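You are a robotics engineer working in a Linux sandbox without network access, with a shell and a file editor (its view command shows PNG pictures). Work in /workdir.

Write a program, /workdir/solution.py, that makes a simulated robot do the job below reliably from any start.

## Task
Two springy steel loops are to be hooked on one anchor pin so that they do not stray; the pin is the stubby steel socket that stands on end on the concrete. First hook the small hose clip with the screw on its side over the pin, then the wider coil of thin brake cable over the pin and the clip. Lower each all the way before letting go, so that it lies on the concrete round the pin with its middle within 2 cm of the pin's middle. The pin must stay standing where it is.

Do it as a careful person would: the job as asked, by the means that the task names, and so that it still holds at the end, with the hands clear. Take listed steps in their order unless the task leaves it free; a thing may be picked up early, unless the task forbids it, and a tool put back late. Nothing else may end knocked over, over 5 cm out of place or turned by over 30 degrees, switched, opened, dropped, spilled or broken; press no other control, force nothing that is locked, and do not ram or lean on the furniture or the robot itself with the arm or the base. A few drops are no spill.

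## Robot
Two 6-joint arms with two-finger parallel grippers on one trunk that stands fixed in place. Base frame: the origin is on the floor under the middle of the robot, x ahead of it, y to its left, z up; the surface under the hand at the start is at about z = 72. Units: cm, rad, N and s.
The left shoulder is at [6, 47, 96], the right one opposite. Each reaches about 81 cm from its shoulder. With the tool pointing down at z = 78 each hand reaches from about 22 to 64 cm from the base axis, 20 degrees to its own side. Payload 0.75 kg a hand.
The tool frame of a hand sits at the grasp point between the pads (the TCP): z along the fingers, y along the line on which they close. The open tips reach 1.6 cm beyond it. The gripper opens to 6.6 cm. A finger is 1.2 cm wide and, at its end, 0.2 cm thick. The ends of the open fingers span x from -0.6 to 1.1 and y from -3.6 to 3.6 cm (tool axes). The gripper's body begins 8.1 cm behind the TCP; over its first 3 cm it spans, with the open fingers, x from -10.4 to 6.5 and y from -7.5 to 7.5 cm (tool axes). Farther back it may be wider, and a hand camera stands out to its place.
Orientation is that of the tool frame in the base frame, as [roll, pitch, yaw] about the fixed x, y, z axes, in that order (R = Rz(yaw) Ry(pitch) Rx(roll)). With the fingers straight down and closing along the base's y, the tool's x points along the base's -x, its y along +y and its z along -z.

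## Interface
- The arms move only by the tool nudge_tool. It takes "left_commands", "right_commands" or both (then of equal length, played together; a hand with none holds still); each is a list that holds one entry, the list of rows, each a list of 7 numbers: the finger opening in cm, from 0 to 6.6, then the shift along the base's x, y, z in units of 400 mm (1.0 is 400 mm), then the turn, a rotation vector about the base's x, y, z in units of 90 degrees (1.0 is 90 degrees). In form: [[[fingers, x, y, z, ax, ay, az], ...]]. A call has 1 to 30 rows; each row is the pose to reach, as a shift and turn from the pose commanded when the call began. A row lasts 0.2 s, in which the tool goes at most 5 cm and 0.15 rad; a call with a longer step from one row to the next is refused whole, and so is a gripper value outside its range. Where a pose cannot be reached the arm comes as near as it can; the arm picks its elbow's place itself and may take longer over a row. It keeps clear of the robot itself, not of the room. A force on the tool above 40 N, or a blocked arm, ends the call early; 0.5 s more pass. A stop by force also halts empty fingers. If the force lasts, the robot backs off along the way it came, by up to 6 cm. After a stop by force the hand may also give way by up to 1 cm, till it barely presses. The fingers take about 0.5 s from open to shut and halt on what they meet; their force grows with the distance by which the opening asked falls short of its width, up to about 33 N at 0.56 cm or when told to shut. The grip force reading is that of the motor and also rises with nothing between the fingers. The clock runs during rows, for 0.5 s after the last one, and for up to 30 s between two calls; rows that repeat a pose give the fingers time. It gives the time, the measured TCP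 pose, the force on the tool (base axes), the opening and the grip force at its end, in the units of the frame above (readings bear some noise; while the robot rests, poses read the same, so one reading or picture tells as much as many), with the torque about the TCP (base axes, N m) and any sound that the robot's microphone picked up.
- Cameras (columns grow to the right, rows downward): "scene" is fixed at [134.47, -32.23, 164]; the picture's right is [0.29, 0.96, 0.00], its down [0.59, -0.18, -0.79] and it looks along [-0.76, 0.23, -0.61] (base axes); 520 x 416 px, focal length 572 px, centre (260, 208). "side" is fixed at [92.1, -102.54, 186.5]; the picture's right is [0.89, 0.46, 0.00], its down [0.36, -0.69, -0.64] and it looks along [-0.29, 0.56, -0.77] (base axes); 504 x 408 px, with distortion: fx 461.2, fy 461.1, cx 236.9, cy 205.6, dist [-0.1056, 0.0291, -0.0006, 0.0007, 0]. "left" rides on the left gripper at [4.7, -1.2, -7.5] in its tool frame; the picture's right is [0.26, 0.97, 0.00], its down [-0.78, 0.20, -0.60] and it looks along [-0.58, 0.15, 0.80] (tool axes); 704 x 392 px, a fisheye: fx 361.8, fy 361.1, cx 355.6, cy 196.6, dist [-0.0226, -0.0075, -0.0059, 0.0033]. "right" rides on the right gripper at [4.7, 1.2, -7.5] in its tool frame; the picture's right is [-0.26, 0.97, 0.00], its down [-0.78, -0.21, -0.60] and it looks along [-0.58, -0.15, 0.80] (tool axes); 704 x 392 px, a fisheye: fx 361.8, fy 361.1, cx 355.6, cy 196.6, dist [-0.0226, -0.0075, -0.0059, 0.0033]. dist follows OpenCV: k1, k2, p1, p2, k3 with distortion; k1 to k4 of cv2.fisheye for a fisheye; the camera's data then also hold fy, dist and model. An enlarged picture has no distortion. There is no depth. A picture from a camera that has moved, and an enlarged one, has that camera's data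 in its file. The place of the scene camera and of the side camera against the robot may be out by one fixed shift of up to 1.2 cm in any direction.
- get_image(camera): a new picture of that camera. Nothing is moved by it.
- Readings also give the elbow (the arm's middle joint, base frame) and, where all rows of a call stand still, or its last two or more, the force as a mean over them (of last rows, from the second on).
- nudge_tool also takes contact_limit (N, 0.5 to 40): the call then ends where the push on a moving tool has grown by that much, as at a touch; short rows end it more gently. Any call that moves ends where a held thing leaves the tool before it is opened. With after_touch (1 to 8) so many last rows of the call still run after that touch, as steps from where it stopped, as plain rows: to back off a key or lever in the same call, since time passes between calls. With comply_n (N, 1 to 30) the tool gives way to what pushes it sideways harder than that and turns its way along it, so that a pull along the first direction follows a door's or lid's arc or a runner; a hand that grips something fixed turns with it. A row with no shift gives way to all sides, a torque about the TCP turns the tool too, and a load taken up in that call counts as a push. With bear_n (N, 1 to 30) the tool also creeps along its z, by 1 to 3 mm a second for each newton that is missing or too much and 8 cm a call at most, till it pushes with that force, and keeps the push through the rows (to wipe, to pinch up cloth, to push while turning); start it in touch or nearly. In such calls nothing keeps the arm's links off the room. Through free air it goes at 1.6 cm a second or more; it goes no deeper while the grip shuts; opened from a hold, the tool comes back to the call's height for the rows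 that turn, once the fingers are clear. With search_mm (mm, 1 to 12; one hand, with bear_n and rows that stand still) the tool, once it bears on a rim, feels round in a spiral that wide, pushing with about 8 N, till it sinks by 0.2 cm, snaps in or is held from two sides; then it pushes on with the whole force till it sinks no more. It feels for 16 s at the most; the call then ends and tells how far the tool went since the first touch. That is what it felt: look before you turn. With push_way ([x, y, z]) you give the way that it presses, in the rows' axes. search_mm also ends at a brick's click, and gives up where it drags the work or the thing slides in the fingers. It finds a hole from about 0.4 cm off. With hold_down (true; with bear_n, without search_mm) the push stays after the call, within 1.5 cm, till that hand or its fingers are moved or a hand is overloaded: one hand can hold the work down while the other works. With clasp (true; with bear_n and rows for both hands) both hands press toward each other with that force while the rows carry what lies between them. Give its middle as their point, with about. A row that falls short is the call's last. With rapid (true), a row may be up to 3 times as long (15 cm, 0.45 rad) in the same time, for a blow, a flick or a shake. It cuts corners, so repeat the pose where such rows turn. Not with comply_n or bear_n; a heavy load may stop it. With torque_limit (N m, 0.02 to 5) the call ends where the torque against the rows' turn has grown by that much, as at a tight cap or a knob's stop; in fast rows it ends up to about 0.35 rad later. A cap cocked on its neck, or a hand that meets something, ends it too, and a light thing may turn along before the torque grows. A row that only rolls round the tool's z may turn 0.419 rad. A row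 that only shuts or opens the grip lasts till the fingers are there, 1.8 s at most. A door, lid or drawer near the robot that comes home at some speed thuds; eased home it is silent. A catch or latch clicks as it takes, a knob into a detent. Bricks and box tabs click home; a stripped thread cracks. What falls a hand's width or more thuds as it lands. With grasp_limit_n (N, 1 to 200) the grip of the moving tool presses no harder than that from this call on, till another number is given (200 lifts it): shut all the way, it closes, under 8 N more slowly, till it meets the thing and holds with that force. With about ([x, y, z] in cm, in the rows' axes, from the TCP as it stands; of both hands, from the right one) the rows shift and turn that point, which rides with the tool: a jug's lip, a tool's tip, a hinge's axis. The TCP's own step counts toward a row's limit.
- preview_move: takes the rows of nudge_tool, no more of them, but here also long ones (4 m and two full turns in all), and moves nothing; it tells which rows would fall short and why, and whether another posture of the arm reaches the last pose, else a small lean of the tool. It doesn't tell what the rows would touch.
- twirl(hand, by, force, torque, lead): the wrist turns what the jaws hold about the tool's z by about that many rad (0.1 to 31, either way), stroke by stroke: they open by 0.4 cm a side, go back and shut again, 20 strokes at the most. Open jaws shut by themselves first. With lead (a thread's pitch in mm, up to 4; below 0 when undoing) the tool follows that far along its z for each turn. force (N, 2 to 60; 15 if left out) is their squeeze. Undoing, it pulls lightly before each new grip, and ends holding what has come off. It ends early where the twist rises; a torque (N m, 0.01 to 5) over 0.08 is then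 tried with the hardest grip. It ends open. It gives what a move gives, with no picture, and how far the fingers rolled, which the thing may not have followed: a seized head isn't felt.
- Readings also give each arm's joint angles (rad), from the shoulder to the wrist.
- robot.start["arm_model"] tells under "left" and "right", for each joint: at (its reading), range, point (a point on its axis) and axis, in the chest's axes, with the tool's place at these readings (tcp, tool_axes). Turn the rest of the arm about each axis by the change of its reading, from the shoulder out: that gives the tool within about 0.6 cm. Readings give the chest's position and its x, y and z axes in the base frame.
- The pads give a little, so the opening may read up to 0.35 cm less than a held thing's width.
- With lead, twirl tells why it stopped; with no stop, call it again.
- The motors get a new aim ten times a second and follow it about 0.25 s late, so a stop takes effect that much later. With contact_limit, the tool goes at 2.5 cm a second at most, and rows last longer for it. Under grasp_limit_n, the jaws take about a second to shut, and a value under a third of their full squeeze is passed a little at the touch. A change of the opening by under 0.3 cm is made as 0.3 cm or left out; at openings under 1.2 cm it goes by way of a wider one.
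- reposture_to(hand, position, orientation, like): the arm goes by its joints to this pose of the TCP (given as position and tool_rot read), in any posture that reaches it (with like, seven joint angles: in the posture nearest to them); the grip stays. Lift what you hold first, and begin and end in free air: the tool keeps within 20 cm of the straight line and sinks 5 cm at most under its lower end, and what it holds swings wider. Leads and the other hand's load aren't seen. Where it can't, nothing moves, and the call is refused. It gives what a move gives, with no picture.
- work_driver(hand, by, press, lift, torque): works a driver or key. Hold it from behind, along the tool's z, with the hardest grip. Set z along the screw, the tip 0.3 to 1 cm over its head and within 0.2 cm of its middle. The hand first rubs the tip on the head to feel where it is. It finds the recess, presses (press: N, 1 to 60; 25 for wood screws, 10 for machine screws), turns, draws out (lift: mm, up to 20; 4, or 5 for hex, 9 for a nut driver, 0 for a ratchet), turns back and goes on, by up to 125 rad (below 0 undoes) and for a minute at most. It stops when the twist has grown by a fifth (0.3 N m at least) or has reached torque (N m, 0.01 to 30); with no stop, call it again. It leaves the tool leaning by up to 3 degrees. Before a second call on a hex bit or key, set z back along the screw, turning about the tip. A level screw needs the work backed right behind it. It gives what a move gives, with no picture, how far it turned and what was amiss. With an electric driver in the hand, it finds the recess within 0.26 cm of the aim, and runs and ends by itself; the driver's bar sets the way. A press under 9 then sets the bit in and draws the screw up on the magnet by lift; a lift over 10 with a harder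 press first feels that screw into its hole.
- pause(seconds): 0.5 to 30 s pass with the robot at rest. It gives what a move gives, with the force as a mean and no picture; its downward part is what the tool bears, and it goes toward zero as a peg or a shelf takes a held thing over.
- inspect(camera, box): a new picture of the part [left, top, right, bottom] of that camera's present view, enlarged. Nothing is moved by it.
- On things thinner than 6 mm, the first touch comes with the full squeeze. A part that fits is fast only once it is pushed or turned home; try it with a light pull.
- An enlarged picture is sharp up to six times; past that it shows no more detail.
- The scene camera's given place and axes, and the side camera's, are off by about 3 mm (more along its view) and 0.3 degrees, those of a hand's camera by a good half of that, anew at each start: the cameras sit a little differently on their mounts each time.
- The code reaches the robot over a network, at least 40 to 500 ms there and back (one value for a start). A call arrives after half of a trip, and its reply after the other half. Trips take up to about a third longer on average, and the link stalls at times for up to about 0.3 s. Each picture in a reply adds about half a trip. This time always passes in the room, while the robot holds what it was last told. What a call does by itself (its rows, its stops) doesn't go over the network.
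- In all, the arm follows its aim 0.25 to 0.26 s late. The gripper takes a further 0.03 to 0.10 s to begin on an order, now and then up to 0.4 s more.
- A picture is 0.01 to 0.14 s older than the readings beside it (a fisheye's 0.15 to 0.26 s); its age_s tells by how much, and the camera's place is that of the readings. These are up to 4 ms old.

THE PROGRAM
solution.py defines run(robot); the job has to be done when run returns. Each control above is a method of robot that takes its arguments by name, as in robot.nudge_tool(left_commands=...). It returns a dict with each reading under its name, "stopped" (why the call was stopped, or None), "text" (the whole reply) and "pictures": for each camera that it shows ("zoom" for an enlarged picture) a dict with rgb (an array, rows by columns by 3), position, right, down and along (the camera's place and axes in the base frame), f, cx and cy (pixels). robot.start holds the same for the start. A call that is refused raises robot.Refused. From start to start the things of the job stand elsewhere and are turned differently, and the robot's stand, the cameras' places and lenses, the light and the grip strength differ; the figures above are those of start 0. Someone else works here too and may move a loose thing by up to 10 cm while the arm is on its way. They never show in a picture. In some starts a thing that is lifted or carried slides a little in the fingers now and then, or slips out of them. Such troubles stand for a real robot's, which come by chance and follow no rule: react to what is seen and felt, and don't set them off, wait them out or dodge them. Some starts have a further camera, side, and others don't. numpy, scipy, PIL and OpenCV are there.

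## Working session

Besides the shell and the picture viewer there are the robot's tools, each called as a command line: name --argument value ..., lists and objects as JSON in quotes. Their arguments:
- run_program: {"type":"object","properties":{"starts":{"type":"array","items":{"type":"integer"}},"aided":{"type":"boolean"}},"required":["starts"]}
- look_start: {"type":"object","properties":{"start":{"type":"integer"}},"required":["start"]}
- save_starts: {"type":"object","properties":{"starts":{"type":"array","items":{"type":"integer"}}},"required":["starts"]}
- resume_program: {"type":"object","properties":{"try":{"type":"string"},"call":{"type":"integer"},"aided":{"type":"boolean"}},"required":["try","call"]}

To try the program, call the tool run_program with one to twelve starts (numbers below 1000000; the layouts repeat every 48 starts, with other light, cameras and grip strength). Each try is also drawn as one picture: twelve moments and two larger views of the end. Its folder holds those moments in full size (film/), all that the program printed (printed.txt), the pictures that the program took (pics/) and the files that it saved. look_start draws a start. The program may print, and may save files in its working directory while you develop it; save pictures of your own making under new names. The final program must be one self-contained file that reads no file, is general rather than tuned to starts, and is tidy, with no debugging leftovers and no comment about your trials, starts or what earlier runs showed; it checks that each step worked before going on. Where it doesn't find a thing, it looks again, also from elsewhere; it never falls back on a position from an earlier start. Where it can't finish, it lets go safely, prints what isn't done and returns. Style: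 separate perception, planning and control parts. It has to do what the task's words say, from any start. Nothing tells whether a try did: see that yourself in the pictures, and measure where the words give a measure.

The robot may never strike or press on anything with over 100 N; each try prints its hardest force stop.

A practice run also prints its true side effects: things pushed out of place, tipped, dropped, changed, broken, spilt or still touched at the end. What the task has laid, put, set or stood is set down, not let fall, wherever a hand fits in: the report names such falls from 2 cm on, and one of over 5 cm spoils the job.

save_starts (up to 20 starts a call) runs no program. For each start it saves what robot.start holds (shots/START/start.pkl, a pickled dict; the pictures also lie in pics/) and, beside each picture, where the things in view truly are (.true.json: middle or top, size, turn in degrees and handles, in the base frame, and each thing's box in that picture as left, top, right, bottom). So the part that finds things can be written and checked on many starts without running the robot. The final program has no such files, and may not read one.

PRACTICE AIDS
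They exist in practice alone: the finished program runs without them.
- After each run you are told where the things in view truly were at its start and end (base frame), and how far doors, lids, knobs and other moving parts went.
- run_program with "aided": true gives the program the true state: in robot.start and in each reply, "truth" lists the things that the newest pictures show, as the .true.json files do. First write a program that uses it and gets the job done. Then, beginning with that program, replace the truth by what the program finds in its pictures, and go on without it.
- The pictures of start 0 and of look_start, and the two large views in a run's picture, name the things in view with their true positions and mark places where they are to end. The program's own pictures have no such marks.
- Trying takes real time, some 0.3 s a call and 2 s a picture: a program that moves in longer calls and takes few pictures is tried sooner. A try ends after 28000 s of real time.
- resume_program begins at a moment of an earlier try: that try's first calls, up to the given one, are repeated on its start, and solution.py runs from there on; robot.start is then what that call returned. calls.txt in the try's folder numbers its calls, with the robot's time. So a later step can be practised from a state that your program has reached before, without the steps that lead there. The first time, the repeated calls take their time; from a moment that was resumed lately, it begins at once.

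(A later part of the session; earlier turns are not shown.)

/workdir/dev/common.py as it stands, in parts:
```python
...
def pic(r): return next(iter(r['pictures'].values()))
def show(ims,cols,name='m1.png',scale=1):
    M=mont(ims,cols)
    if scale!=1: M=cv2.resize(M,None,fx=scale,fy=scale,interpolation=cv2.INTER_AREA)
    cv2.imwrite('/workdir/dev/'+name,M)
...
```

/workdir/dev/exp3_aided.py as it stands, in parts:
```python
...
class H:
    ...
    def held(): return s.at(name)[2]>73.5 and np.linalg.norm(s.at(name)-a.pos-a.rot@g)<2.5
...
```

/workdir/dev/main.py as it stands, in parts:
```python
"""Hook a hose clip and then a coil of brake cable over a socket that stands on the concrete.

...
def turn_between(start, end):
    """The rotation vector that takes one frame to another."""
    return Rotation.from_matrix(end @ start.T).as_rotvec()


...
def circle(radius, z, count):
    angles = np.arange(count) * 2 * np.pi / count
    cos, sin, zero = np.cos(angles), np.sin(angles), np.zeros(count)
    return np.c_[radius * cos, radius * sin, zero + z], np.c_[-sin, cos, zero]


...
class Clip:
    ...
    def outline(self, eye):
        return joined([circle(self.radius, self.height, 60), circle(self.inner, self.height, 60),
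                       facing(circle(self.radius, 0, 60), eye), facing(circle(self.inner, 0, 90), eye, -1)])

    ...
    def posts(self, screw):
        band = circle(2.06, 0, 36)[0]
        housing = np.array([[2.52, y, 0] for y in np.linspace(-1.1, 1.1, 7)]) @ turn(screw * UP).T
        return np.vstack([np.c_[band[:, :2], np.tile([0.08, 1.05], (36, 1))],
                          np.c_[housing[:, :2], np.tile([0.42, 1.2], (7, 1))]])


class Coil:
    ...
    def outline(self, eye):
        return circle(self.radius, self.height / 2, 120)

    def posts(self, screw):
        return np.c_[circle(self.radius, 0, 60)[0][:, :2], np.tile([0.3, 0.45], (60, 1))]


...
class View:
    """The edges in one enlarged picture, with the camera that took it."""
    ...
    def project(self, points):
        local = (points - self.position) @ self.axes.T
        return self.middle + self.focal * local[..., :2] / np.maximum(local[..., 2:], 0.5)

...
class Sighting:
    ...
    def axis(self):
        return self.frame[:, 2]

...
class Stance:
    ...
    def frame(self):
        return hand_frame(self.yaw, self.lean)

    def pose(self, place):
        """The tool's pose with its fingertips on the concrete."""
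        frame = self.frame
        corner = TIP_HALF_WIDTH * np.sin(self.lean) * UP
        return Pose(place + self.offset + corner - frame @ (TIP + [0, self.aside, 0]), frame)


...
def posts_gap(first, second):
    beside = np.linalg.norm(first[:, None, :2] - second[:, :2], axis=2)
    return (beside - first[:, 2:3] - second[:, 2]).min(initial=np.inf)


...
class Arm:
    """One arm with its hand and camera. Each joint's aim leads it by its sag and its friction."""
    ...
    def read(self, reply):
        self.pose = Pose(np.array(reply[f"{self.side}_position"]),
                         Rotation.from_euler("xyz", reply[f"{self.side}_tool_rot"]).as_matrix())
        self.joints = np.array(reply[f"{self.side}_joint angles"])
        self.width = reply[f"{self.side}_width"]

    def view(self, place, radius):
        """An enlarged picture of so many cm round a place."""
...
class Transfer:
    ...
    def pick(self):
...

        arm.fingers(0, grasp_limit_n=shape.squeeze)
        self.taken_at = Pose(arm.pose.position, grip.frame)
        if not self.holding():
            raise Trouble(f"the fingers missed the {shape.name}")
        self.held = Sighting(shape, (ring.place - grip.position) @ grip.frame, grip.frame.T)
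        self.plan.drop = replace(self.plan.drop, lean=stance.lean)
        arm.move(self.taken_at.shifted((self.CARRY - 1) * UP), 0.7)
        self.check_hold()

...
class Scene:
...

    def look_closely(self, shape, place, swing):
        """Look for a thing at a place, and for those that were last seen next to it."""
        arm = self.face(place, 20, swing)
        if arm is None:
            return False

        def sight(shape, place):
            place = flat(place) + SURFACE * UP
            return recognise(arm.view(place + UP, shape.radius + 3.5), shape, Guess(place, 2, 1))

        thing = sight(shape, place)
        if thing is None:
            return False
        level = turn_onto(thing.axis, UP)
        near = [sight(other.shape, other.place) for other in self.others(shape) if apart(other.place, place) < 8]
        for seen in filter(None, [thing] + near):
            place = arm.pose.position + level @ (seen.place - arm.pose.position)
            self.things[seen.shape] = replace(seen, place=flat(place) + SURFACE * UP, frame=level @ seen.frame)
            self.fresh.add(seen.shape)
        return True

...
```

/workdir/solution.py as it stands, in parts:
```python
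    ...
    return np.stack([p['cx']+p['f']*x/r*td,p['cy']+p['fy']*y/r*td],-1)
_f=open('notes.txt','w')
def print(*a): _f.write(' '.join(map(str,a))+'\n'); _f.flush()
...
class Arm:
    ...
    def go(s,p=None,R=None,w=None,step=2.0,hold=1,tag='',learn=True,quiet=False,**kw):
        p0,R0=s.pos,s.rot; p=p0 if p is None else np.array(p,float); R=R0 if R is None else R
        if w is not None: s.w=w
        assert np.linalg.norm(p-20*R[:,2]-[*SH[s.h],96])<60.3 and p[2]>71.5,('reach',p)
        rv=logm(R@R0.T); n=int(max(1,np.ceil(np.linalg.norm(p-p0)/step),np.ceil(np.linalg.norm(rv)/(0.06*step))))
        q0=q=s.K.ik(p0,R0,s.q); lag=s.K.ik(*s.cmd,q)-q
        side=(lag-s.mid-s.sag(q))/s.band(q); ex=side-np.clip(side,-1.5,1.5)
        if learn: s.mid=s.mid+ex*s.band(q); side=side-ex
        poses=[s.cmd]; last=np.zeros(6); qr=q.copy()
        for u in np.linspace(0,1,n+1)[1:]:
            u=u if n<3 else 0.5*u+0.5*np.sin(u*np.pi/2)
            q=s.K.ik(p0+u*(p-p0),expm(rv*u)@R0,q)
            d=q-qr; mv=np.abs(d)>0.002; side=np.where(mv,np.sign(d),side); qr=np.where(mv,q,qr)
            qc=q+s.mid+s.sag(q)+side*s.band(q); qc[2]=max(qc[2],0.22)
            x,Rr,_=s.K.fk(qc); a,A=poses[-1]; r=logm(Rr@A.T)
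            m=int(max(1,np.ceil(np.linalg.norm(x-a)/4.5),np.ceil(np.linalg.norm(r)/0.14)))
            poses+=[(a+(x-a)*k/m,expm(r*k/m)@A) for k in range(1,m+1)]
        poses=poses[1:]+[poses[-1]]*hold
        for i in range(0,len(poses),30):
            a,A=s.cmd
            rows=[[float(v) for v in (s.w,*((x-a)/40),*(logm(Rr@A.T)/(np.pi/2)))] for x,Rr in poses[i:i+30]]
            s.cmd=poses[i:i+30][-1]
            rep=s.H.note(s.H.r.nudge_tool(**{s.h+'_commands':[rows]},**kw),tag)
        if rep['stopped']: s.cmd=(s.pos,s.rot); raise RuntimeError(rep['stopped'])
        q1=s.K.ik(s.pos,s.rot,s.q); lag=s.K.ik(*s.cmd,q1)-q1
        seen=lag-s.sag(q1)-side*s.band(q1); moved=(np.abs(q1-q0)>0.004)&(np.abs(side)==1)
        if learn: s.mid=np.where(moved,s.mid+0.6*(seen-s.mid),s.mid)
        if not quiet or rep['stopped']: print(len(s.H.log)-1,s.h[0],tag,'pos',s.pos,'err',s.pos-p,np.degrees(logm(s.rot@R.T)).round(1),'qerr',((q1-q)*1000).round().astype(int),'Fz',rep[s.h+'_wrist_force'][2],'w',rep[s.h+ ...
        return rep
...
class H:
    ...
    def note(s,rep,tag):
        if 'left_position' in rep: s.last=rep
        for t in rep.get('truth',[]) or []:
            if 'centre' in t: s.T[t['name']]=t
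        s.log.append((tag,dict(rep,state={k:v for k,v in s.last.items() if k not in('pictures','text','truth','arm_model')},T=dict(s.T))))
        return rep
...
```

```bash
    return np.maximum(np.linalg.norm(np.maximum(np.abs(d[:,:2])-h[:2],0),axis=1),P[:,2]-t['foot_top_z'][1]).min()
T0=truth(0); seen={}
for s in range(48):
    st=load(s); T=truth(s); ch={h:M.Chain(st,h) for h in ('left','right')}
    if s==0: print(ch['left'].span,ch['left'].hand_length,ch['left'].least_rise*10)
    def S(shape,n): c=np.array(T[n]['centre']); c[2]=72; return M.Sighting(shape,c,np.eye(3),1,np.radians(T[n]['yaw']-90))
    try: clip,coil,pin=S(M.CLIP,'hose clip'),S(M.COIL,'coiled brake cable'),S(M.PIN,'socket')
    except KeyError as e: print(s,'missing',e); continue
    line='%2d D%.0f'%(s,min(M.apart(pin.place,c.shoulder) for c in ch.values())); t=time.time()
    for ring,others in ((clip,[coil,pin]),(coil,[clip,pin])):
        for k in range(3):
            p=M.plan_transfer(ch,ring,pin,others); gaps=[]
            for stc,pl,op in ((p.pick,ring.place,ring.shape.opening),(p.drop,p.goal,1.4 if ring is coil else 6)):
                po=stc.pose(pl); P=po.position+np.vstack([M.hand_outline(op),[[x,y,-8.4] for x in(-2.5,2.5) for y in (-7.6,0,7.6)]])@po.frame.T
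                gaps.append(min(boxdist(t_,P) for n,t_ in T.items() if 'size' in t_ and 'centre' in t_ and n not in('hose clip','coiled brake cable','socket')))
            hc=M.hand_clearance(p.drop,p.goal,M.hand_outline(1.4),M.posts_near(others,p.goal))
            sw=[np.degrees(a.yaw-ch[p.side].bearing(b)) for a,b in((p.pick,ring.place),(p.drop,p.goal))]
            line+=' | %s%s L%2.0f sw%3.0f%4.0f c%.1f cl%.1f'%(p.side[0],'' if p.on_pin else ' RELAY%s'%p.goal[:2].astype(int),np.degrees(p.pick.lean),*sw,p.cost,min(gaps))
            if ring is clip and abs(p.pick.aside)>0.1: line+=' SCREW'
            ring.place=p.goal+p.drop.offset; ring.screw+=p.drop.yaw-p.pick.yaw
            if p.on_pin: break
        if ring is coil: line+=' off%.1f hand%.1f ring%.1f'%(np.linalg.norm(p.drop.offset),hc,M.posts_gap(coil.posts(),clip.posts()))
    print(line,'%.0fs'%(time.time()-t))
E
cd dev; export OMP_NUM_THREADS=1 OPENBLAS_NUM_THREADS=1; python plansim.py
```

```text
60.58649272472716 19.980923402085306 1.5309479880564392
 0 D59 | l L 7 sw-56   0 c1.4 cl4.8 | r RELAY[36  0] L 0 sw 16 -24 c0.5 cl8.4 | l L 7 sw -8 -32 c2.9 cl7.6 off0.7 hand1.0 ring0.7 9s
 1 D60 | l L10 sw 48   0 c1.3 cl7.1 | r L21 sw-24 -48 c4.8 cl7.7 off0.7 hand1.0 ring0.7 3s
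 2 D58 | l L 7 sw  0   0 c0.9 cl4.3 | r L 0 sw-32  56 c3.4 cl16.1 off0.7 hand0.9 ring0.8 4s
 3 D67 | l L28 sw-56   0 c4.1 cl4.6 | l L28 sw 32   8 c6.7 cl4.1 off0.6 hand0.8 ring0.8 5s
 4 D61 | l L14 sw-40   0 c1.4 cl8.4 | r RELAY[36  0] L 0 sw  8 -24 c0.4 cl7.9 | l L10 sw -8   8 c3.2 cl7.5 off0.6 hand0.8 ring0.9 9s
 5 D49 | l L21 sw 48   0 c2.3 cl5.6 | r L 0 sw 16  32 c2.8 cl2.3 off0.7 hand0.8 ring0.9 4s
 6 D64 | l L21 sw-72   0 c2.7 cl3.4 | r RELAY[36  0] L 0 sw  8 -24 c0.3 cl6.0 | l L21 sw-40   0 c4.5 cl1.8 off0.6 hand0.8 ring0.9 7s
 7 D47 | l L 0 sw-40   0 c2.4 cl17.1 | r L24 sw-72  24 c5.1 cl3.4 off0.7 hand0.8 ring0.9 2s
 8 D52 | l L 7 sw  0   0 c0.8 cl8.2 | r L 4 sw  8 -72 c2.9 cl1.5 off0.7 hand0.9 ring0.9 4s
 9 D59 | l L10 sw 72   0 c2.8 cl9.6 | r L28 sw-72  40 c5.7 cl4.6 off0.6 hand0.7 ring0.9 2s
10 D60 | l L 7 sw 32   0 c1.9 cl7.7 | r L28 sw-80  40 c5.9 cl4.4 off0.6 hand0.7 ring0.9 2s
11 D51 | r L21 sw-16 -64 c2.8 cl16.7 | r L 4 sw 40 -72 c3.3 cl8.7 off0.7 hand0.9 ring0.9 4s
12 D62 | l L18 sw-64   0 c1.8 cl0.5 | r RELAY[36  0] L 0 sw -8  24 c0.3 cl8.8 | l L10 sw  8 -32 c3.7 cl10.7 off0.7 hand1.0 ring0.7 9s
13 D55 | l L 4 sw 80   0 c1.9 cl19.3 | r L 0 sw -8  40 c2.7 cl15.3 off0.7 hand0.9 ring0.9 5s
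14 D63 | l L18 sw-80   0 c2.5 cl8.6 | l L21 sw 24   0 c5.1 cl6.6 off0.6 hand0.9 ring0.9 2s
15 D52 | l L 0 sw-16   0 c0.9 cl12.9 | r L18 sw-88  24 c4.7 cl13.7 off0.7 hand0.8 ring0.9 2s
16 D64 | r L24 sw  0  24 c5.5 cl6.6 SCREW | r L21 sw 40 -40 c5.4 cl5.3 off0.6 hand0.6 ring0.8 3s
17 D64 | l RELAY[36  0] L 0 sw  0   0 c1.2 cl16.8 | r L21 sw 56   0 c2.3 cl4.6 | r L21 sw 64   0 c4.3 cl3.0 off0.6 hand0.8 ring0.9 4s
18 D53 | l L10 sw  0   0 c1.0 cl8.4 | r L 4 sw 56 -80 c3.6 cl9.0 off0.7 hand0.9 ring0.9 3s
19 D59 | l L21 sw-32  24 c2.7 cl8.3 | r L 0 sw-16  80 c3.5 cl9.3 off0.6 hand0.9 ring0.8 3s
20 D68 | l L32 sw 64   8 c5.1 cl8.3 | l L28 sw-48 -16 c6.5 cl10.3 off0.6 hand0.8 ring0.8 4s
21 D63 | l L38 sw  0 -40 c4.8 cl5.2 | l L21 sw-32 -24 c4.0 cl9.2 off0.7 hand1.0 ring0.9 3s
22 D69 | l L32 sw 56   0 c5.3 cl8.9 | l L32 sw 48  16 c7.6 cl7.8 off0.6 hand0.7 ring0.8 4s
23 D54 | l L18 sw-80   0 c2.2 cl14.0 | r L 0 sw-32  48 c3.3 cl13.5 off0.7 hand0.9 ring0.8 3s
24 D53 | l L14 sw 48 -56 c2.0 cl6.5 | r L18 sw 32  48 c4.1 cl8.0 off0.7 hand0.9 ring0.7 3s
25 D47 | l L 0 sw-56   0 c0.7 cl6.7 | r RELAY[36  0] L 4 sw-16 -16 c0.3 cl2.5 | l L 4 sw-16  -8 c2.6 cl17.4 off0.6 hand0.8 ring0.9 10s
26 D67 | l L38 sw  0 -32 c5.3 cl6.2 | r L32 sw-56  32 c6.9 cl5.9 off0.7 hand0.9 ring0.7 4s
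27 D47 | l L 0 sw -8   0 c0.8 cl13.8 | l L21 sw-24  48 c5.0 cl9.7 off0.7 hand1.0 ring0.8 3s
28 D50 | l L 0 sw  0   0 c1.1 cl10.2 | r RELAY[36  0] L 0 sw-32  24 c0.8 cl14.5 | l L 4 sw 16 -24 c2.4 cl7.8 off0.7 hand0.9 ring0.9 9s
29 D64 | l L21 sw 56   0 c2.4 cl6.7 | l L21 sw 40   0 c4.5 cl4.9 off0.6 hand0.8 ring0.8 3s
30 D46 | l L 0 sw  0   0 c0.7 cl7.9 | r L21 sw-32  48 c5.0 cl9.8 off0.6 hand0.7 ring0.8 4s
31 D65 | r L24 sw-48   8 c3.5 cl8.4 | r L21 sw 72 -16 c4.7 cl2.5 off0.7 hand0.9 ring0.8 2s
32 D67 | l L35 sw-48  -8 c6.5 cl2.7 | r L28 sw-72  40 c5.9 cl6.9 off0.7 hand0.9 ring0.8 2s
33 D50 | l L 0 sw-56   0 c0.8 cl2.2 | r L 4 sw-56  40 c3.8 cl9.4 off0.7 hand0.9 ring0.8 2s
34 D63 | r L24 sw  0  24 c5.7 cl6.7 SCREW | r L21 sw 72 -48 c4.1 cl5.6 off0.7 hand1.0 ring0.9 2s
35 D61 | l L14 sw-24   0 c1.4 cl17.0 | r RELAY[36  0] L 0 sw-32  24 c0.8 cl18.9 | l L10 sw  8 -32 c3.5 cl15.9 off0.7 hand1.0 ring0.7 7s
36 D65 | l L24 sw-80   8 c3.3 cl6.3 | r RELAY[36  0] L 0 sw -8  24 c0.3 cl24.3 | l L21 sw-40  16 c4.0 cl5.5 off0.7 hand1.0 ring0.9 5s
37 D67 | l L42 sw-48 -16 c10.7 cl4.2 | r L28 sw-64  24 c5.3 cl8.5 off0.7 hand1.0 ring0.9 3s
38 D56 | l L21 sw 80   0 c2.6 cl16.0 | r L 0 sw-24  72 c3.3 cl10.5 off0.6 hand0.8 ring0.9 3s
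39 D65 | l L28 sw-64   0 c4.1 cl6.0 | r L21 sw 64 -40 c4.6 cl7.7 off0.7 hand1.0 ring0.8 2s
40 D51 | l L24 sw 32 -64 c2.9 cl5.2 | r L18 sw-48  32 c4.1 cl18.7 off0.7 hand0.8 ring0.9 4s
41 D48 | l L 0 sw  0   0 c0.9 cl17.2 | l L 4 sw  8 -16 c2.5 cl13.1 off0.7 hand0.9 ring0.9 3s
42 D64 | l L21 sw-24   0 c4.6 cl4.8 SCREW | r RELAY[36  0] L 4 sw  8 -16 c0.3 cl4.2 | l L21 sw-40  48 c4.0 cl12.0 off0.7 hand1.0 ring0.9 5s
43 D55 | l L24 sw  0  56 c3.0 cl6.3 | r L14 sw 64 -24 c3.8 cl4.2 off0.7 hand0.8 ring0.8 3s
44 D54 | l L 0 sw  0   0 c0.6 cl19.5 | r L 0 sw-24  64 c3.3 cl7.6 off0.6 hand0.8 ring0.9 4s
45 D70 | l L42 sw-40   8 c12.4 cl5.1 | r L35 sw 64 -24 c7.2 cl6.2 off0.7 hand0.9 ring0.9 5s
46 D49 | l L 0 sw  0   0 c0.6 cl13.0 | r L14 sw-40  40 c3.3 cl12.8 off0.7 hand0.9 ring0.8 4s
47 D65 | l RELAY[36  0] L 4 sw  0   0 c0.6 cl5.3 | r L24 sw 56   0 c3.0 cl4.4 | r L24 sw-80   0 c5.2 cl7.4 off0.6 hand0.9 ring0.8 3s
```

```bash
cd /workdir; cat > dev/tail.py <<'E'


# ======== development logging ========
import pickle as _pk, builtins as _b, time as _t
np.set_printoptions(precision=2, suppress=True, linewidth=220)
_f = open('notes.txt', 'w'); _T = {}; _S = {'n': 0, 'k': 0}; _fits = []
_NAMES = {'hose clip': 'hose clip', 'coil of brake cable': 'coiled brake cable', 'pin': 'socket'}
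def _log(*a): _f.write('%3d ' % _S['n'] + ' '.join(map(str, a)) + '\n'); _f.flush()
def print(*a): _log('PRINT', *a); _b.print(*a)
class _Robot:
    def __init__(s, r): s.r = r; s.start = r.start; s.Refused = r.Refused
    def __getattr__(s, n):
        def call(**k):
            _S['n'] += 1; rep = getattr(s.r, n)(**k)
            for t in rep.get('truth') or []:
                if 'centre' in t: _T[t['name']] = t
            if rep.get('stopped'): _log('STOPPED', rep['stopped'])
            for l in rep['text'].split('\n'):
                if 'out of reach' in l or 'sound' in l or 'heard' in l: _log('TEXT', l)
            if 'left_position' in rep: _S['last'] = rep
            return rep
        return call
_vi = View.__init__
def _init(s, p): _vi(s, p); s.pic = p; s.n = _S['n']
View.__init__ = _init
_find = find
def find(view, shape, guess):
    F = _find(view, shape, guess); t = _T.get(_NAMES[shape.name]); tr = ''
    if t and F: tr = 'true err %s tilt %s' % (F[0].place + F[0].axis * t['size'][2] / 2 - t['centre'], t['tilt'])
    _log('  find', shape.name, 'g', guess.place, guess.wide, '->', [round(float(s.merit), 2) for s in F], *((F[0].place - guess.place, np.degrees(F[0].axis[:2]).round()) if F else ()), tr)
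    im = (255 * (view.pic['rgb'][..., ::-1] / 255.) ** 0.7).astype(np.uint8).copy()
    for s, col in zip(F[::-1], [(255, 0, 0), (255, 0, 0), (0, 255, 0) if F and F[0].merit > shape.sure else (0, 0, 255)][-len(F):]):
        for u in view.project(s.place + shape.outline((view.position - s.place) @ s.frame)[0] @ s.frame.T)[::2]:
            if np.abs(u).max() < 3000: cv2.circle(im, (int(u[0]), int(u[1])), 2, col, -1)
    cv2.putText(im, '%d %s %.2f' % (view.n, shape.name[:4], F[0].merit if F else 0), (5, 36), 0, 1.3, (0, 255, 255), 3)
    _S['k'] += 1; cv2.imwrite('fit%03d.jpg' % _S['k'], im)
    _fits.append(dict(n=view.n, shape=shape.name, guess=vars(guess), pic=view.pic, truth=t, merit=F[0].merit if F else 0, place=F[0].place if F else None))
    return F
_mv = Arm.move
def _move(s, goal, step=2.0, learn=True):
    try: _mv(s, goal, step, learn)
    finally:
        r = _S['last']; _log(s.side[0], 'to', goal.position, 'err', s.pose.position - goal.position, np.degrees(turn_between(goal.frame, s.pose.frame)).round(1), 'q', s.joints[[1, 3, 5]], 'F', r[s.side + '_wrist_force'], 'w', s.width)
Arm.move = _move
def _wrap(c, n):
    f = getattr(c, n)
    def g(s, *a, **k):
        _log('>', n, *[getattr(x, 'name', '') for x in a]); r = f(s, *a, **k)
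        if n == 'touch': _log('  touch', round(r, 2))
        if n == 'fingers': _log('  width', s.width, _S['last'][s.side + '_gripper_force'])
        if n == 'check_hold': _log('  held', s.held.place, np.degrees((s.arm.pose.frame @ s.held.axis)[:2]).round())
        return r
    setattr(c, n, g)
for _c, _ns in ((Arm, 'touch fingers begin'), (Transfer, 'pick carry hook set_down back_out check_hold'), (Scene, 'look_closely')):
    for _n in _ns.split(): _wrap(_c, _n)
_pt = plan_transfer
def plan_transfer(*a, **k):
    p = _pt(*a, **k); _log('PLAN', p.ring.shape.name, p.side, 'pin' if p.on_pin else 'RELAY', p.goal, 'lean', np.degrees(p.pick.lean).round(), 'yaws', np.degrees([p.pick.yaw, p.drop.yaw]).round(), 'aside', round(p.pick.aside, 2), 'off', p.drop.offset, 'cost', round(p.cost, 1), 'screw', np.degrees(p.ring.screw).round()); return p
_lr = lies_round
def lies_round(ring, pin, others):
    r = _lr(ring, pin, others); _log('CHECK', ring.shape.name, r, ring.place - pin.place, 'gap', [round(posts_gap(ring.posts(), o.posts()), 2) for o in others]); return r
_run = run
def run(robot):
    t = _t.time()
    try: _run(_Robot(robot))
    finally: _log('END real %.0f' % (_t.time() - t)); _pk.dump(_fits, open('fits.pkl', 'wb'))
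E
cat > dev/mk.sh <<'E'
#!/bin/bash
cd /workdir; cat dev/main.py dev/tail.py > solution.py; python -c "import ast;ast.parse(open('solution.py').read())"
E
cat > dev/sheet.py <<'E'
import sys,glob,cv2
from common import show
run=sys.argv[1]; F=sorted(glob.glob('/workdir/runs/%s/fit*.jpg'%run)); a=int(sys.argv[2]) if len(sys.argv)>2 else 0; b=int(sys.argv[3]) if len(sys.argv)>3 else 99
F=F[a:b]; cols=min(len(F),8 if len(F)>24 else 6 if len(F)>8 else 4); print(len(F)); show([cv2.imread(f) for f in F],cols,scale=min(1,1800/704/cols))
E
chmod +x dev/mk.sh; dev/mk.sh
```

```text
(no output)
```

run_program --starts '[1]' --aided true

```text
start 1: the program ran to its end; ended at 226 s after 104 calls; force stops 0; side effects: none; picture: runs/009_start1/film.png
truly, at the start (base frame, cm): hose clip middle [54.8, 25.8, 72.6], turned 143.0 degrees; concrete work stage top [65.0, 12.0, 72.0], turned -90.0 degrees; coiled brake cable middle [54.2, -2.5, 72.2], turned 51.0 degrees; socket middle [43.7, 0.3, 73.4], turned -90.0 degrees; screwdriver middle [70.8, 21.0, 72.8], turned -152.0 degrees; 22 mm washer middle [76.2, 25.4, 72.1], turned -90.0 degrees; steel pin middle [72.9, 5.1, 72.3], turned -177.0 degrees; 10 mm spanner middle [78.0, 12.8, 72.3], turned 152.0 degrees; pliers handle middle [67.7, -16.4, 72.5], turned to 0.0 degrees (shut 0.0, open 28.0); 13 mm spanner middle [64.1, -29.0, 72.3], turned -177.0 degrees; pliers handle middle [66.8, -22.0, 72.6], turned to 0.0 degrees (shut 0.0, open 28.0); black pliers middle [67.5, -17.5, 72.5], turned 10.0 degrees; crank dust cap middle [80.0, 15.0, 72.4], turned -90.0 degrees; red pliers middle [67.3, -24.2, 72.6], turned 2.0 degrees
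truly, at the end (base frame, cm): hose clip middle [43.9, 0.0, 72.6], turned 65.0 degrees; concrete work stage top [65.0, 12.0, 72.0], turned -90.0 degrees; coiled brake cable middle [44.3, 0.2, 72.2], turned 50.0 degrees; open tin middle [33.0, -49.0, 75.7], turned -90.0 degrees; pedal middle [41.3, -64.1, 73.0], turned -10.0 degrees; 13 mm spanner middle [64.1, -29.0, 72.3], turned -177.0 degrees; pedal platform middle [41.0, -65.4, 73.0], turned to 0.0 degrees (shut 0.0, open 360.0); socket middle [43.7, 0.3, 73.4], turned -90.0 degrees; red pliers middle [67.3, -24.2, 72.6], turned 2.0 degrees; pliers handle middle [66.8, -22.0, 72.6], turned to 0.0 degrees (shut 0.0, open 28.0); screwdriver middle [70.8, 21.0, 72.8], turned -152.0 degrees
truly, parts that move: pliers handle turns from 0 (shut) to 28 (open) degrees: 0 at the start, 0 to 0 on the way, 0 at the end; pliers handle turns from 0 (shut) to 28 (open) degrees: 0 at the start, 0 to 0 on the way, 0 at the end; pedal platform turns from 0 (shut) to 360 (open) degrees: 0 at the start, 0 to 0 on the way, 0 at the end; pliers handle turns from 0 (shut) to 28 (open) degrees: 0 at the start, 0 to 0 on the way, 0 at the end
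Both loops lie round the pin.
```

```bash
cd /workdir; cut -c1-175 runs/009_start1/notes.txt; cd dev; python sheet.py 009_start1
```

```text
  0 > begin
  1 > begin
  3 l to [31.67 23.8  96.71] err [-0.19  0.28 -0.41] [ 0.3  0.3 -0.1] q [0.17 1.71 1.54] F [-11.5, 10.5, -4.0] w 6.61
  4   find pin g [36. 25. 72.] 8 -> [0.08, 0.06, 0.06] [-11.13   5.57  -0.5 ] [ 0. -1.] true err [-18.83  30.23  -0.5 ] tilt 0
  5 l to [31.51  8.06 96.71] err [-0.13  0.07 -0.26] [ 0.5  0.4 -0.1] q [0.6  1.03 1.79] F [-11.9, 20.4, -5.3] w 6.61
  6   find pin g [36.  8. 72.] 8 -> [0.45, 0.24, 0.17] [ 6.71 -6.22  1.31] [ 3. -1.] true err [-0.9   1.46  1.31] tilt 0
  6 > look_closely pin  
  7 l to [39.38  3.44 82.51] err [-0.06  0.02 -0.09] [0.1 0.  0. ] q [0.84 1.04 1.26] F [-14.0, 17.0, 2.3] w 6.61
  8   find pin g [42.71  1.78 72.  ] 2 -> [0.78] [ 0.81 -0.75  0.52] [2. 0.] true err [-0.13  0.74  0.51] tilt 0
  8   find hose clip g [36. 25. 72.] 8 -> [0.17, 0.06] [17.37  1.72 -0.09] [-0. -1.] true err [-1.43  0.92 -0.09] tilt 0
  8   find hose clip g [36.  8. 72.] 8 -> [0.15, 0.14] [-12.56   0.76  -2.16] [3. 0.] true err [-31.33 -17.04  -2.16] tilt 0
  9 l to [45.26 30.51 96.71] err [-0.12  0.08 -0.18] [0.2 0.4 0.3] q [0.44 1.29 1.68] F [0.0, -0.6, -9.4] w 6.61
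 10   find hose clip g [49. 33. 72.] 8 -> [0.48, 0.07] [ 4.72 -7.14  0.48] [-2.  2.] true err [-1.11  0.08  0.48] tilt 0
 10 > look_closely hose clip  
 11 l to [52.58 24.68 83.03] err [-0.01 -0.03 -0.02] [-0.2 -0.3 -0. ] q [0.93 0.88 1.59] F [-25.2, 12.4, 0.7] w 6.61
 12   find hose clip g [53.72 25.86 72.  ] 2 -> [0.76] [ 0.46 -0.2   0.47] [ 1. -1.] true err [-0.62 -0.15  0.47] tilt 0
 12   find coil of brake cable g [36. 25. 72.] 8 -> [0.14, 0.07] [-14.21  -6.99   0.09] [-0. -0.] true err [-32.41  20.51   0.09] tilt 0
 12   find coil of brake cable g [36.  8. 72.] 8 -> [0.22, 0.13, 0.07] [-17.27  -1.73   0.28] [-0.  0.] true err [-35.47   8.77   0.28] tilt 0
 12   find coil of brake cable g [49. 33. 72.] 8 -> [0.12, 0.11] [ 7.09 -7.58  0.07] [ 0. -0.] true err [ 1.89 27.92  0.07] tilt 0
 13 l to [42.94 16.02 96.38] err [ 0.13 -0.17 -0.16] [ 0.1  0.3 -0.1] q [0.61 1.01 1.71] F [13.9, -10.0, -0.8] w 6.61
 14   find coil of brake cable g [49. 16. 72.] 8 -> [0.33, 0.09, 0.08] [  4.94 -17.66  -0.36] [ 3. -2.] true err [-0.25  0.83 -0.36] tilt 0
 14 > look_closely coil of brake cable  
 15 l to [32. 33. 95.] err [ 0.07 -0.09  0.22] [-0.1 -0.6 -0.3] q [-0.14  2.1   1.18] F [11.7, -8.5, 1.6] w 6.61
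 16 r to [49.14 -4.16 81.77] err [-0.25 -0.22 -0.49] [-0.6  0.5  0.1] q [0.97 0.84 1.17] F [-17.4, -18.4, 2.2] w 6.61
 17   find coil of brake cable g [53.94 -1.66 72.  ] 2 -> [0.99] [ 0.57 -0.33  0.26] [-0. -2.] true err [0.31 0.5  0.26] tilt 0
 17 PLAN hose clip left pin [43.87  1.07 72.  ] lean 10.0 yaws [ 24. -50.] aside -0.0 off [0. 0. 0.] cost 1.2 screw 54.0
 18 r to [ 32. -33.  95.] err [-0.05  0.01 -0.22] [-0.1  0.1 -0. ] q [-0.13  2.1   1.17] F [12.7, 7.2, -3.1] w 6.61
 18 > pick
 19 l to [52.26 24.49 81.73] err [0.03 0.09 0.1 ] [ 0.1  0.1 -0.1] q [0.66 1.43 0.96] F [-16.1, 9.3, 2.6] w 6.61
 20 l to [52.26 24.49 77.93] err [0.08 0.02 0.03] [-0.  -0.1  0.2] q [0.73 1.44 0.87] F [1.7, -1.5, 5.3] w 6.61
 21   find hose clip g [54.31 25.4  72.  ] 1.5 -> [0.87] [-0.07  0.66  0.15] [ 1. -2.] true err [-0.55  0.25  0.15] tilt 0
 22 l to [54.13 26.32 77.47] err [0.08 0.04 0.08] [-0.1 -0.3  0. ] q [0.76 1.4  0.87] F [-16.8, 8.6, 3.6] w 6.61
 23 l to [54.13 26.32 75.77] err [ 0.16 -0.09  0.09] [-0.4 -0.2 -0. ] q [0.79 1.39 0.84] F [-12.7, 6.8, 5.4] w 6.61
 24   find hose clip g [54.24 26.06 72.15] 0.5 -> [0.88] [ 0.17 -0.12  0.07] [ 1. -1.] true err [-0.38  0.13  0.21] tilt 0
 25 l to [54.31 26.2  75.44] err [-0.1  -0.03 -0.01] [-0.2  0.1  0.2] q [0.81 1.39 0.84] F [-15.9, 8.9, 4.8] w 6.61
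 26 l to [54.31 26.2  74.44] err [ 0.31 -0.3   0.2 ] [-0.5 -0.6 -0.1] q [0.83 1.37 0.82] F [-5.8, 4.3, 4.4] w 6.61
 26 > touch 
 27 l to [54.31 26.2  74.39] err [-0.15 -0.02 -0.12] [ 0.1  0.3 -0.1] q [0.83 1.38 0.83] F [2.6, -1.8, 3.7] w 6.61
 28 l to [54.31 26.2  74.14] err [-0.02 -0.06 -0.01] [ 0.1  0.  -0.1] q [0.83 1.38 0.82] F [-14.7, 7.2, 5.7] w 6.61
 29 l to [54.31 26.2  73.89] err [ 0.07 -0.13  0.05] [-0.1 -0.2 -0.1] q [0.84 1.38 0.81] F [-10.0, 3.8, 5.2] w 6.61
 30 l to [54.31 26.2  73.64] err [ 0.18 -0.16  0.11] [-0.3 -0.5 -0. ] q [0.84 1.38 0.8 ] F [-6.4, 2.3, 5.5] w 6.57
 31 l to [54.31 26.2  73.39] err [ 0.17 -0.15  0.35] [-0.2 -0.5 -0.2] q [0.84 1.38 0.8 ] F [-2.0, -0.1, 7.6] w 6.57
 31   touch -0.2
 31 > fingers 
 32   width 4.07 14.4
 33 l to [54.4  26.38 76.71] err [-0.29  0.13 -0.44] [0.4 0.6 0.2] q [0.79 1.39 0.87] F [12.4, -6.0, -9.8] w 4.07
 33 > check_hold
 34   find hose clip g [54.2  26.27 74.54] 0.7 -> [0.87] [-0.11  0.33  0.24] [ 1. -2.] true err [-0.3   0.18  0.18] tilt 1
 34   held [0.24 0.07 1.47] [ 1. -2.]
 34 > carry
 35 l to [54.11 26.51 77.61] err [ 0.01  0.03 -0.09] [0.3 0.5 0.2] q [0.76 1.39 0.89] F [17.2, -9.3, -9.5] w 4.07
 36 l to [46.18  6.92 77.61] err [-0.02 -0.08  0.3 ] [-0.1 -0.1 -0.2] q [0.85 1.19 0.92] F [-15.5, 16.9, 3.7] w 4.07
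 36 > hook
 37 l to [42.75  1.87 77.61] err [-0.01  0.06  0.12] [-0.1 -0.2  0.1] q [0.9  1.1  0.95] F [-13.9, 17.2, 4.1] w 4.07
 38   find pin g [43.87  1.07 71.98] 1.4 -> [0.74] [-0.18 -0.15  0.53] [2. 0.] true err [0.05 0.63 0.51] tilt 0
 38 > check_hold
 39   find hose clip g [42.82  1.95 76.24] 0.7 -> [0.8] [-0.01 -0.1   0.05] [-1. -1.] true err [-0.21  0.74  0.48] tilt 2
 39   held [ 0.16 -0.01  1.44] [-1. -1.]
 40 l to [43.59  1.   77.74] err [0.05 0.09 0.09] [ 0.1 -0.1 -0.2] q [0.95 1.   1.01] F [-16.3, 20.3, 3.4] w 4.07
 41   find pin g [43.69  0.92 72.51] 0.4 -> [0.9] [-0.01 -0.04  0.04] [2. 0.] true err [0.04 0.59 0.56] tilt 0
 41 > check_hold
 42   find hose clip g [43.7   1.01 76.38] 0.7 -> [0.82] [ 0.06  0.06 -0.02] [-1. -1.] true err [-0.25  0.76  0.47] tilt 2
 42   held [0.17 0.07 1.46] [-1. -1.]
 43 l to [43.53  0.9  77.48] err [ 0.21 -0.17  0.26] [-0.6 -0.5 -0.1] q [0.95 0.99 0.99] F [-6.1, 8.3, 4.8] w 4.07
 44 l to [43.53  0.9  77.48] err [ 0.   -0.06 -0.01] [-0.2  0.1 -0.1] q [0.96 0.99 1.  ] F [-8.2, 11.2, 3.4] w 4.07
 44 > set_down 
 45 l to [43.53  0.9  75.98] err [-0.15  0.04 -0.23] [-0.2  0.1 -0.1] q [0.98 1.01 0.96] F [3.5, -4.0, 4.5] w 4.07
 46 l to [43.53  0.9  74.88] err [-0.08 -0.08 -0.05] [-0.3  0.  -0.1] q [1.   1.   0.95] F [-15.6, 18.6, 5.8] w 4.07
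 46 > touch 
 47 l to [43.53  0.9  74.58] err [-0.04 -0.05 -0.1 ] [-0.   0.1  0.3] q [1.02 0.99 0.96] F [-16.1, 20.3, 4.5] w 4.07
 48 l to [43.53  0.9  74.33] err [-0.07 -0.06 -0.01] [ 0.1  0.  -0.2] q [1.02 0.99 0.95] F [0.1, -0.1, 5.2] w 4.07
 49 l to [43.53  0.9  74.08] err [-0.07 -0.   -0.05] [ 0.  -0.  -0.3] q [1.02 1.   0.94] F [3.0, -6.4, 6.2] w 4.07
 50 l to [43.53  0.9  73.83] err [ 0.08 -0.2   0.2 ] [-0.4 -0.2 -0.1] q [1.03 0.99 0.94] F [-12.0, 12.8, 7.4] w 4.07
 51 l to [43.53  0.9  73.58] err [ 0.13 -0.23  0.44] [-0.4 -0.3  0.2] q [1.03 0.98 0.94] F [-10.3, 10.7, 9.5] w 4.07
 51   touch -0.16
 51 > fingers 
 52   width 5.55 0.1
 53 l to [44.1   1.06 80.63] err [-0.19  0.   -0.38] [ 0.3  0.6 -0.1] q [0.92 0.97 1.07] F [0.4, 0.3, -8.4] w 5.59
 53 > look_closely pin  
 54 l to [40.52  2.7  82.51] err [ 0.05 -0.06  0.27] [-0.  -0.1  0.3] q [0.9  0.92 1.32] F [-1.6, 3.0, -7.0] w 6.57
 55   find pin g [43.87  1.07 72.  ] 2 -> [0.77] [-0.39 -0.09  0.62] [2. 0.] true err [-0.17  0.68  0.62] tilt 0
 56   find hose clip g [43.87  1.07 72.  ] 2 -> [0.82] [-0.52 -0.24  0.45] [0. 1.] true err [-0.55  0.84  0.45] tilt 0
 56 CHECK hose clip True [-0.12 -0.15  0.  ] gap []
 56 > look_closely coil of brake cable  
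 57 l to [32. 33. 95.] err [-0.1  -0.09  0.04] [ 0.1  0.1 -0. ] q [-0.14  2.1   1.18] F [12.3, -8.1, -1.5] w 6.57
 58 r to [49.62 -4.68 81.77] err [-0.24 -0.11  0.07] [-0.2  0.3 -0. ] q [0.96 0.84 1.17] F [-20.4, -20.2, 0.6] w 6.61
 59   find coil of brake cable g [54.45 -2.24 72.  ] 2 -> [0.99, 0.07] [0.04 0.24 0.27] [-1. -1.] true err [0.29 0.49 0.27] tilt 0
 59 PLAN coil of brake cable right pin [43.86  1.03 72.  ] lean 24.0 yaws [11.  4.] aside 3.98 off [ 0.3 -0.6  0. ] cost 4.6 screw 0.0
 59 > pick
 60 r to [51.49 -6.82 81.81] err [-0.07 -0.1  -0.41] [-0.2  0.4 -0. ] q [0.84 1.15 0.84] F [17.1, 16.9, -5.7] w 2.43
 61 r to [51.49 -6.82 78.01] err [ 0.01 -0.04 -0.06] [-0.1  0.3 -0.2] q [0.9  1.15 0.77] F [2.3, 1.1, 4.6] w 2.43
 62   find coil of brake cable g [54.39 -2.22 72.  ] 1.5 -> [0.8] [0.08 0.09 0.31] [ 0. -2.] true err [0.27 0.37 0.31] tilt 0
 63 r to [54.83 -6.1  77.72] err [ 0.07 -0.07  0.02] [ 0.1  0.  -0.2] q [1.02 0.92 0.86] F [-19.5, -18.0, 4.1] w 2.43
 64 r to [54.83 -6.1  76.02] err [ 0.09 -0.02  0.  ] [ 0.1  0.1 -0.2] q [1.05 0.92 0.84] F [-16.9, -15.2, 6.8] w 2.43
 65   find coil of brake cable g [54.47 -2.12 72.31] 0.5 -> [0.92] [-0.2   0.05  0.05] [ 1. -3.] true err [0.07 0.42 0.37] tilt 0
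 66 r to [54.63 -6.06 75.67] err [ 0.03  0.01 -0.13] [-0.1 -0.2  0. ] q [1.05 0.93 0.82] F [4.6, 4.6, 3.7] w 2.43
 67 r to [54.63 -6.06 74.67] err [0.16 0.26 0.21] [ 0.4 -0.3 -0.1] q [1.07 0.92 0.81] F [-18.4, -18.9, 5.2] w 2.43
 67 > touch 
 68 r to [54.63 -6.06 74.63] err [-0.07  0.1  -0.12] [ 0.1 -0.   0.3] q [1.07 0.93 0.8 ] F [16.6, 16.2, -9.9] w 2.43
 69 r to [54.63 -6.06 74.38] err [0.06 0.03 0.04] [-0.  -0.2 -0. ] q [1.08 0.92 0.81] F [-16.9, -17.8, 6.2] w 2.43
 70 r to [54.63 -6.06 74.13] err [0.11 0.1  0.05] [-0.  -0.3 -0.1] q [1.08 0.92 0.8 ] F [-11.6, -12.2, 6.8] w 2.43
 71 r to [54.63 -6.06 73.88] err [0.11 0.1  0.2 ] [ 0.1 -0.3  0.2] q [1.08 0.92 0.8 ] F [2.0, 3.4, 5.7] w 2.43
 72 r to [54.63 -6.06 73.63] err [0.09 0.09 0.4 ] [ 0.3 -0.1  0.3] q [1.08 0.92 0.79] F [-2.7, -0.7, 10.5] w 2.39
 72   touch -0.14
 72 > fingers 
 73   width 0.57 25.8
 74 r to [54.71 -5.85 77.  ] err [ 0.11 -0.01  0.08] [-0.  -0.1  0.1] q [1.03 0.91 0.86] F [-0.4, -0.3, -9.0] w 0.57
 74 > check_hold
 75   find coil of brake cable g [54.45 -1.88 75.27] 0.7 -> [0.83] [-0.28 -0.27  0.28] [-4.  0.] true err [0.16 0.35 0.45] tilt 0
 75   held [0.58 3.77 1.42] [-4.  0.]
 75 > carry
 76 r to [54.82 -5.86 77.97] err [ 0.09  0.05 -0.01] [ 0.  -0.2  0.2] q [1.02 0.91 0.87] F [6.0, 6.4, -9.4] w 0.57
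 77 r to [51.94 -5.17 77.97] err [-0.06 -0.13 -0.2 ] [-0.1 -0.   0. ] q [0.96 1.04 0.83] F [3.1, 2.8, -9.1] w 0.57
 77 > hook
 78 r to [42.38 -3.43 77.97] err [ 0.08  0.07 -0.04] [ 0.1 -0.1  0.2] q [0.82 1.31 0.8 ] F [10.8, 16.0, -10.0] w 0.57
 79   find pin g [43.86  1.03 72.19] 1.4 -> [0.86] [-0.11 -0.23  0.29] [-1. -2.] true err [0.04 0.44 0.48] tilt 0
 79 > check_hold
 80   find coil of brake cable g [42.26  0.4  76.41] 0.7 -> [0.83] [-0.05 -0.06  0.05] [-3.  1.] true err [0.01 0.34 0.55] tilt 1
 80   held [0.6  3.71 1.35] [-3.  1.]
 81 r to [44.31 -3.46 77.96] err [ 0.01 -0.03  0.22] [ 0.  -0.  -0.3] q [0.85 1.24 0.83] F [-12.8, -16.8, 3.3] w 0.57
 82 r to [44.31 -3.46 77.96] err [ 0.14 -0.01  0.2 ] [0.  0.1 0.1] q [0.85 1.24 0.82] F [-7.8, -10.3, 4.3] w 0.57
 83 r to [44.31 -3.46 77.96] err [ 0.06  0.04 -0.03] [ 0.2 -0.1 -0.1] q [0.85 1.24 0.82] F [1.9, 2.5, 4.7] w 0.57
 84   find pin g [43.75  0.79 72.48] 0.4 -> [0.92] [ 0.01  0.01 -0.  ] [-1. -2.] true err [0.04 0.45 0.48] tilt 0
 84 > check_hold
 85   find coil of brake cable g [44.14  0.28 76.46] 0.7 -> [0.83] [-0.11 -0.08 -0.18] [-3.  2.] true err [-0.08  0.31  0.48] tilt 1
 85   held [0.78 3.63 1.47] [-3.  2.]
 86 r to [44.43 -3.37 77.88] err [-0.08 -0.   -0.01] [-0.1  0.1  0. ] q [0.86 1.23 0.83] F [-10.2, -17.5, 4.0] w 0.57
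 86 > set_down 
 87 r to [44.43 -3.37 76.38] err [0.04 0.02 0.02] [-0.3 -0.1 -0.2] q [0.89 1.23 0.81] F [-9.9, -15.6, 5.8] w 0.57
 88 r to [44.43 -3.37 75.28] err [-0.19 -0.02 -0.1 ] [-0.2  0.2  0.3] q [0.91 1.24 0.78] F [1.4, 3.5, 5.2] w 0.57
 88 > touch 
 89 r to [44.43 -3.37 74.93] err [ 0.02 -0.02  0.09] [ 0.2 -0.1  0.3] q [0.91 1.24 0.77] F [-8.0, -10.7, 6.3] w 0.57
 90 r to [44.43 -3.37 74.68] err [ 0.04 -0.05  0.07] [ 0.2 -0.  -0.1] q [0.92 1.23 0.77] F [-7.7, -12.3, 4.7] w 0.57
 91 r to [44.43 -3.37 74.43] err [-0.   -0.13  0.02] [ 0.   0.1 -0.3] q [0.93 1.23 0.77] F [-10.3, -14.6, 6.2] w 0.57
 92 r to [44.43 -3.37 74.18] err [ 0.01 -0.09  0.01] [-0.2 -0.1  0.1] q [0.93 1.23 0.76] F [-9.4, -13.7, 6.1] w 0.57
 93 r to [44.43 -3.37 73.93] err [0.03 0.09 0.12] [ 0.4 -0.1  0. ] q [0.94 1.23 0.76] F [-7.0, -11.4, 7.2] w 0.57
 94 r to [44.43 -3.37 73.68] err [0.01 0.07 0.3 ] [ 0.3 -0.1 -0.2] q [0.94 1.23 0.76] F [-5.2, -7.3, 7.0] w 0.57
 95 r to [44.43 -3.37 73.43] err [0.11 0.21 0.53] [ 0.4 -0.3  0.1] q [0.94 1.22 0.75] F [-9.0, -12.6, 10.4] w 0.57
 95   touch -0.62
 95 > fingers 
 96   width 1.41 0.1
 97 r to [44.59 -3.18 80.58] err [-0.12 -0.07 -0.13] [-0.4  0.3  0.1] q [0.82 1.22 0.87] F [3.1, 3.0, -9.0] w 1.44
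 97 > look_closely pin  
 98 r to [44.47 -3.25 80.58] err [0.03 0.05 0.09] [ 0.2 -0.2 -0. ] q [0.81 1.22 0.87] F [6.6, 8.1, -7.7] w 1.44
 99 r to [ 32. -33.  95.] err [-0.11 -0.11  0.02] [-0.1  0.1 -0.1] q [-0.14  2.1   1.18] F [11.8, 8.0, -1.4] w 1.44
100 l to [40.51  2.66 82.51] err [ 0.02 -0.02 -0.18] [0.  0.1 0.1] q [0.9  0.93 1.32] F [-15.4, 21.6, 1.0] w 6.57
101   find pin g [43.86  1.03 72.  ] 2 -> [0.78, 0.28] [-0.37 -0.05  0.61] [2. 0.] true err [-0.16  0.69  0.61] tilt 0
102   find hose clip g [43.74  0.88 72.  ] 2 -> [0.8] [-0.37 -0.09  0.47] [0. 1.] true err [-0.53  0.8   0.47] tilt 0
103   find coil of brake cable g [44.16  0.43 72.  ] 2 -> [0.98] [-0.05  0.49  0.19] [1. 1.] true err [-0.18  0.72  0.19] tilt 0
103 CHECK hose clip True [-0.11 -0.19  0.  ] gap []
103 CHECK coil of brake cable True [ 0.64 -0.06  0.  ] gap [np.float64(0.78)]
103 PRINT Both loops lie round the pin.
104 l to [32. 33. 95.] err [-0.2   0.06  0.16] [ 0.1  0.1 -0. ] q [-0.14  2.1   1.18] F [12.7, -7.4, -0.3] w 6.57
104 END real 390
32
```

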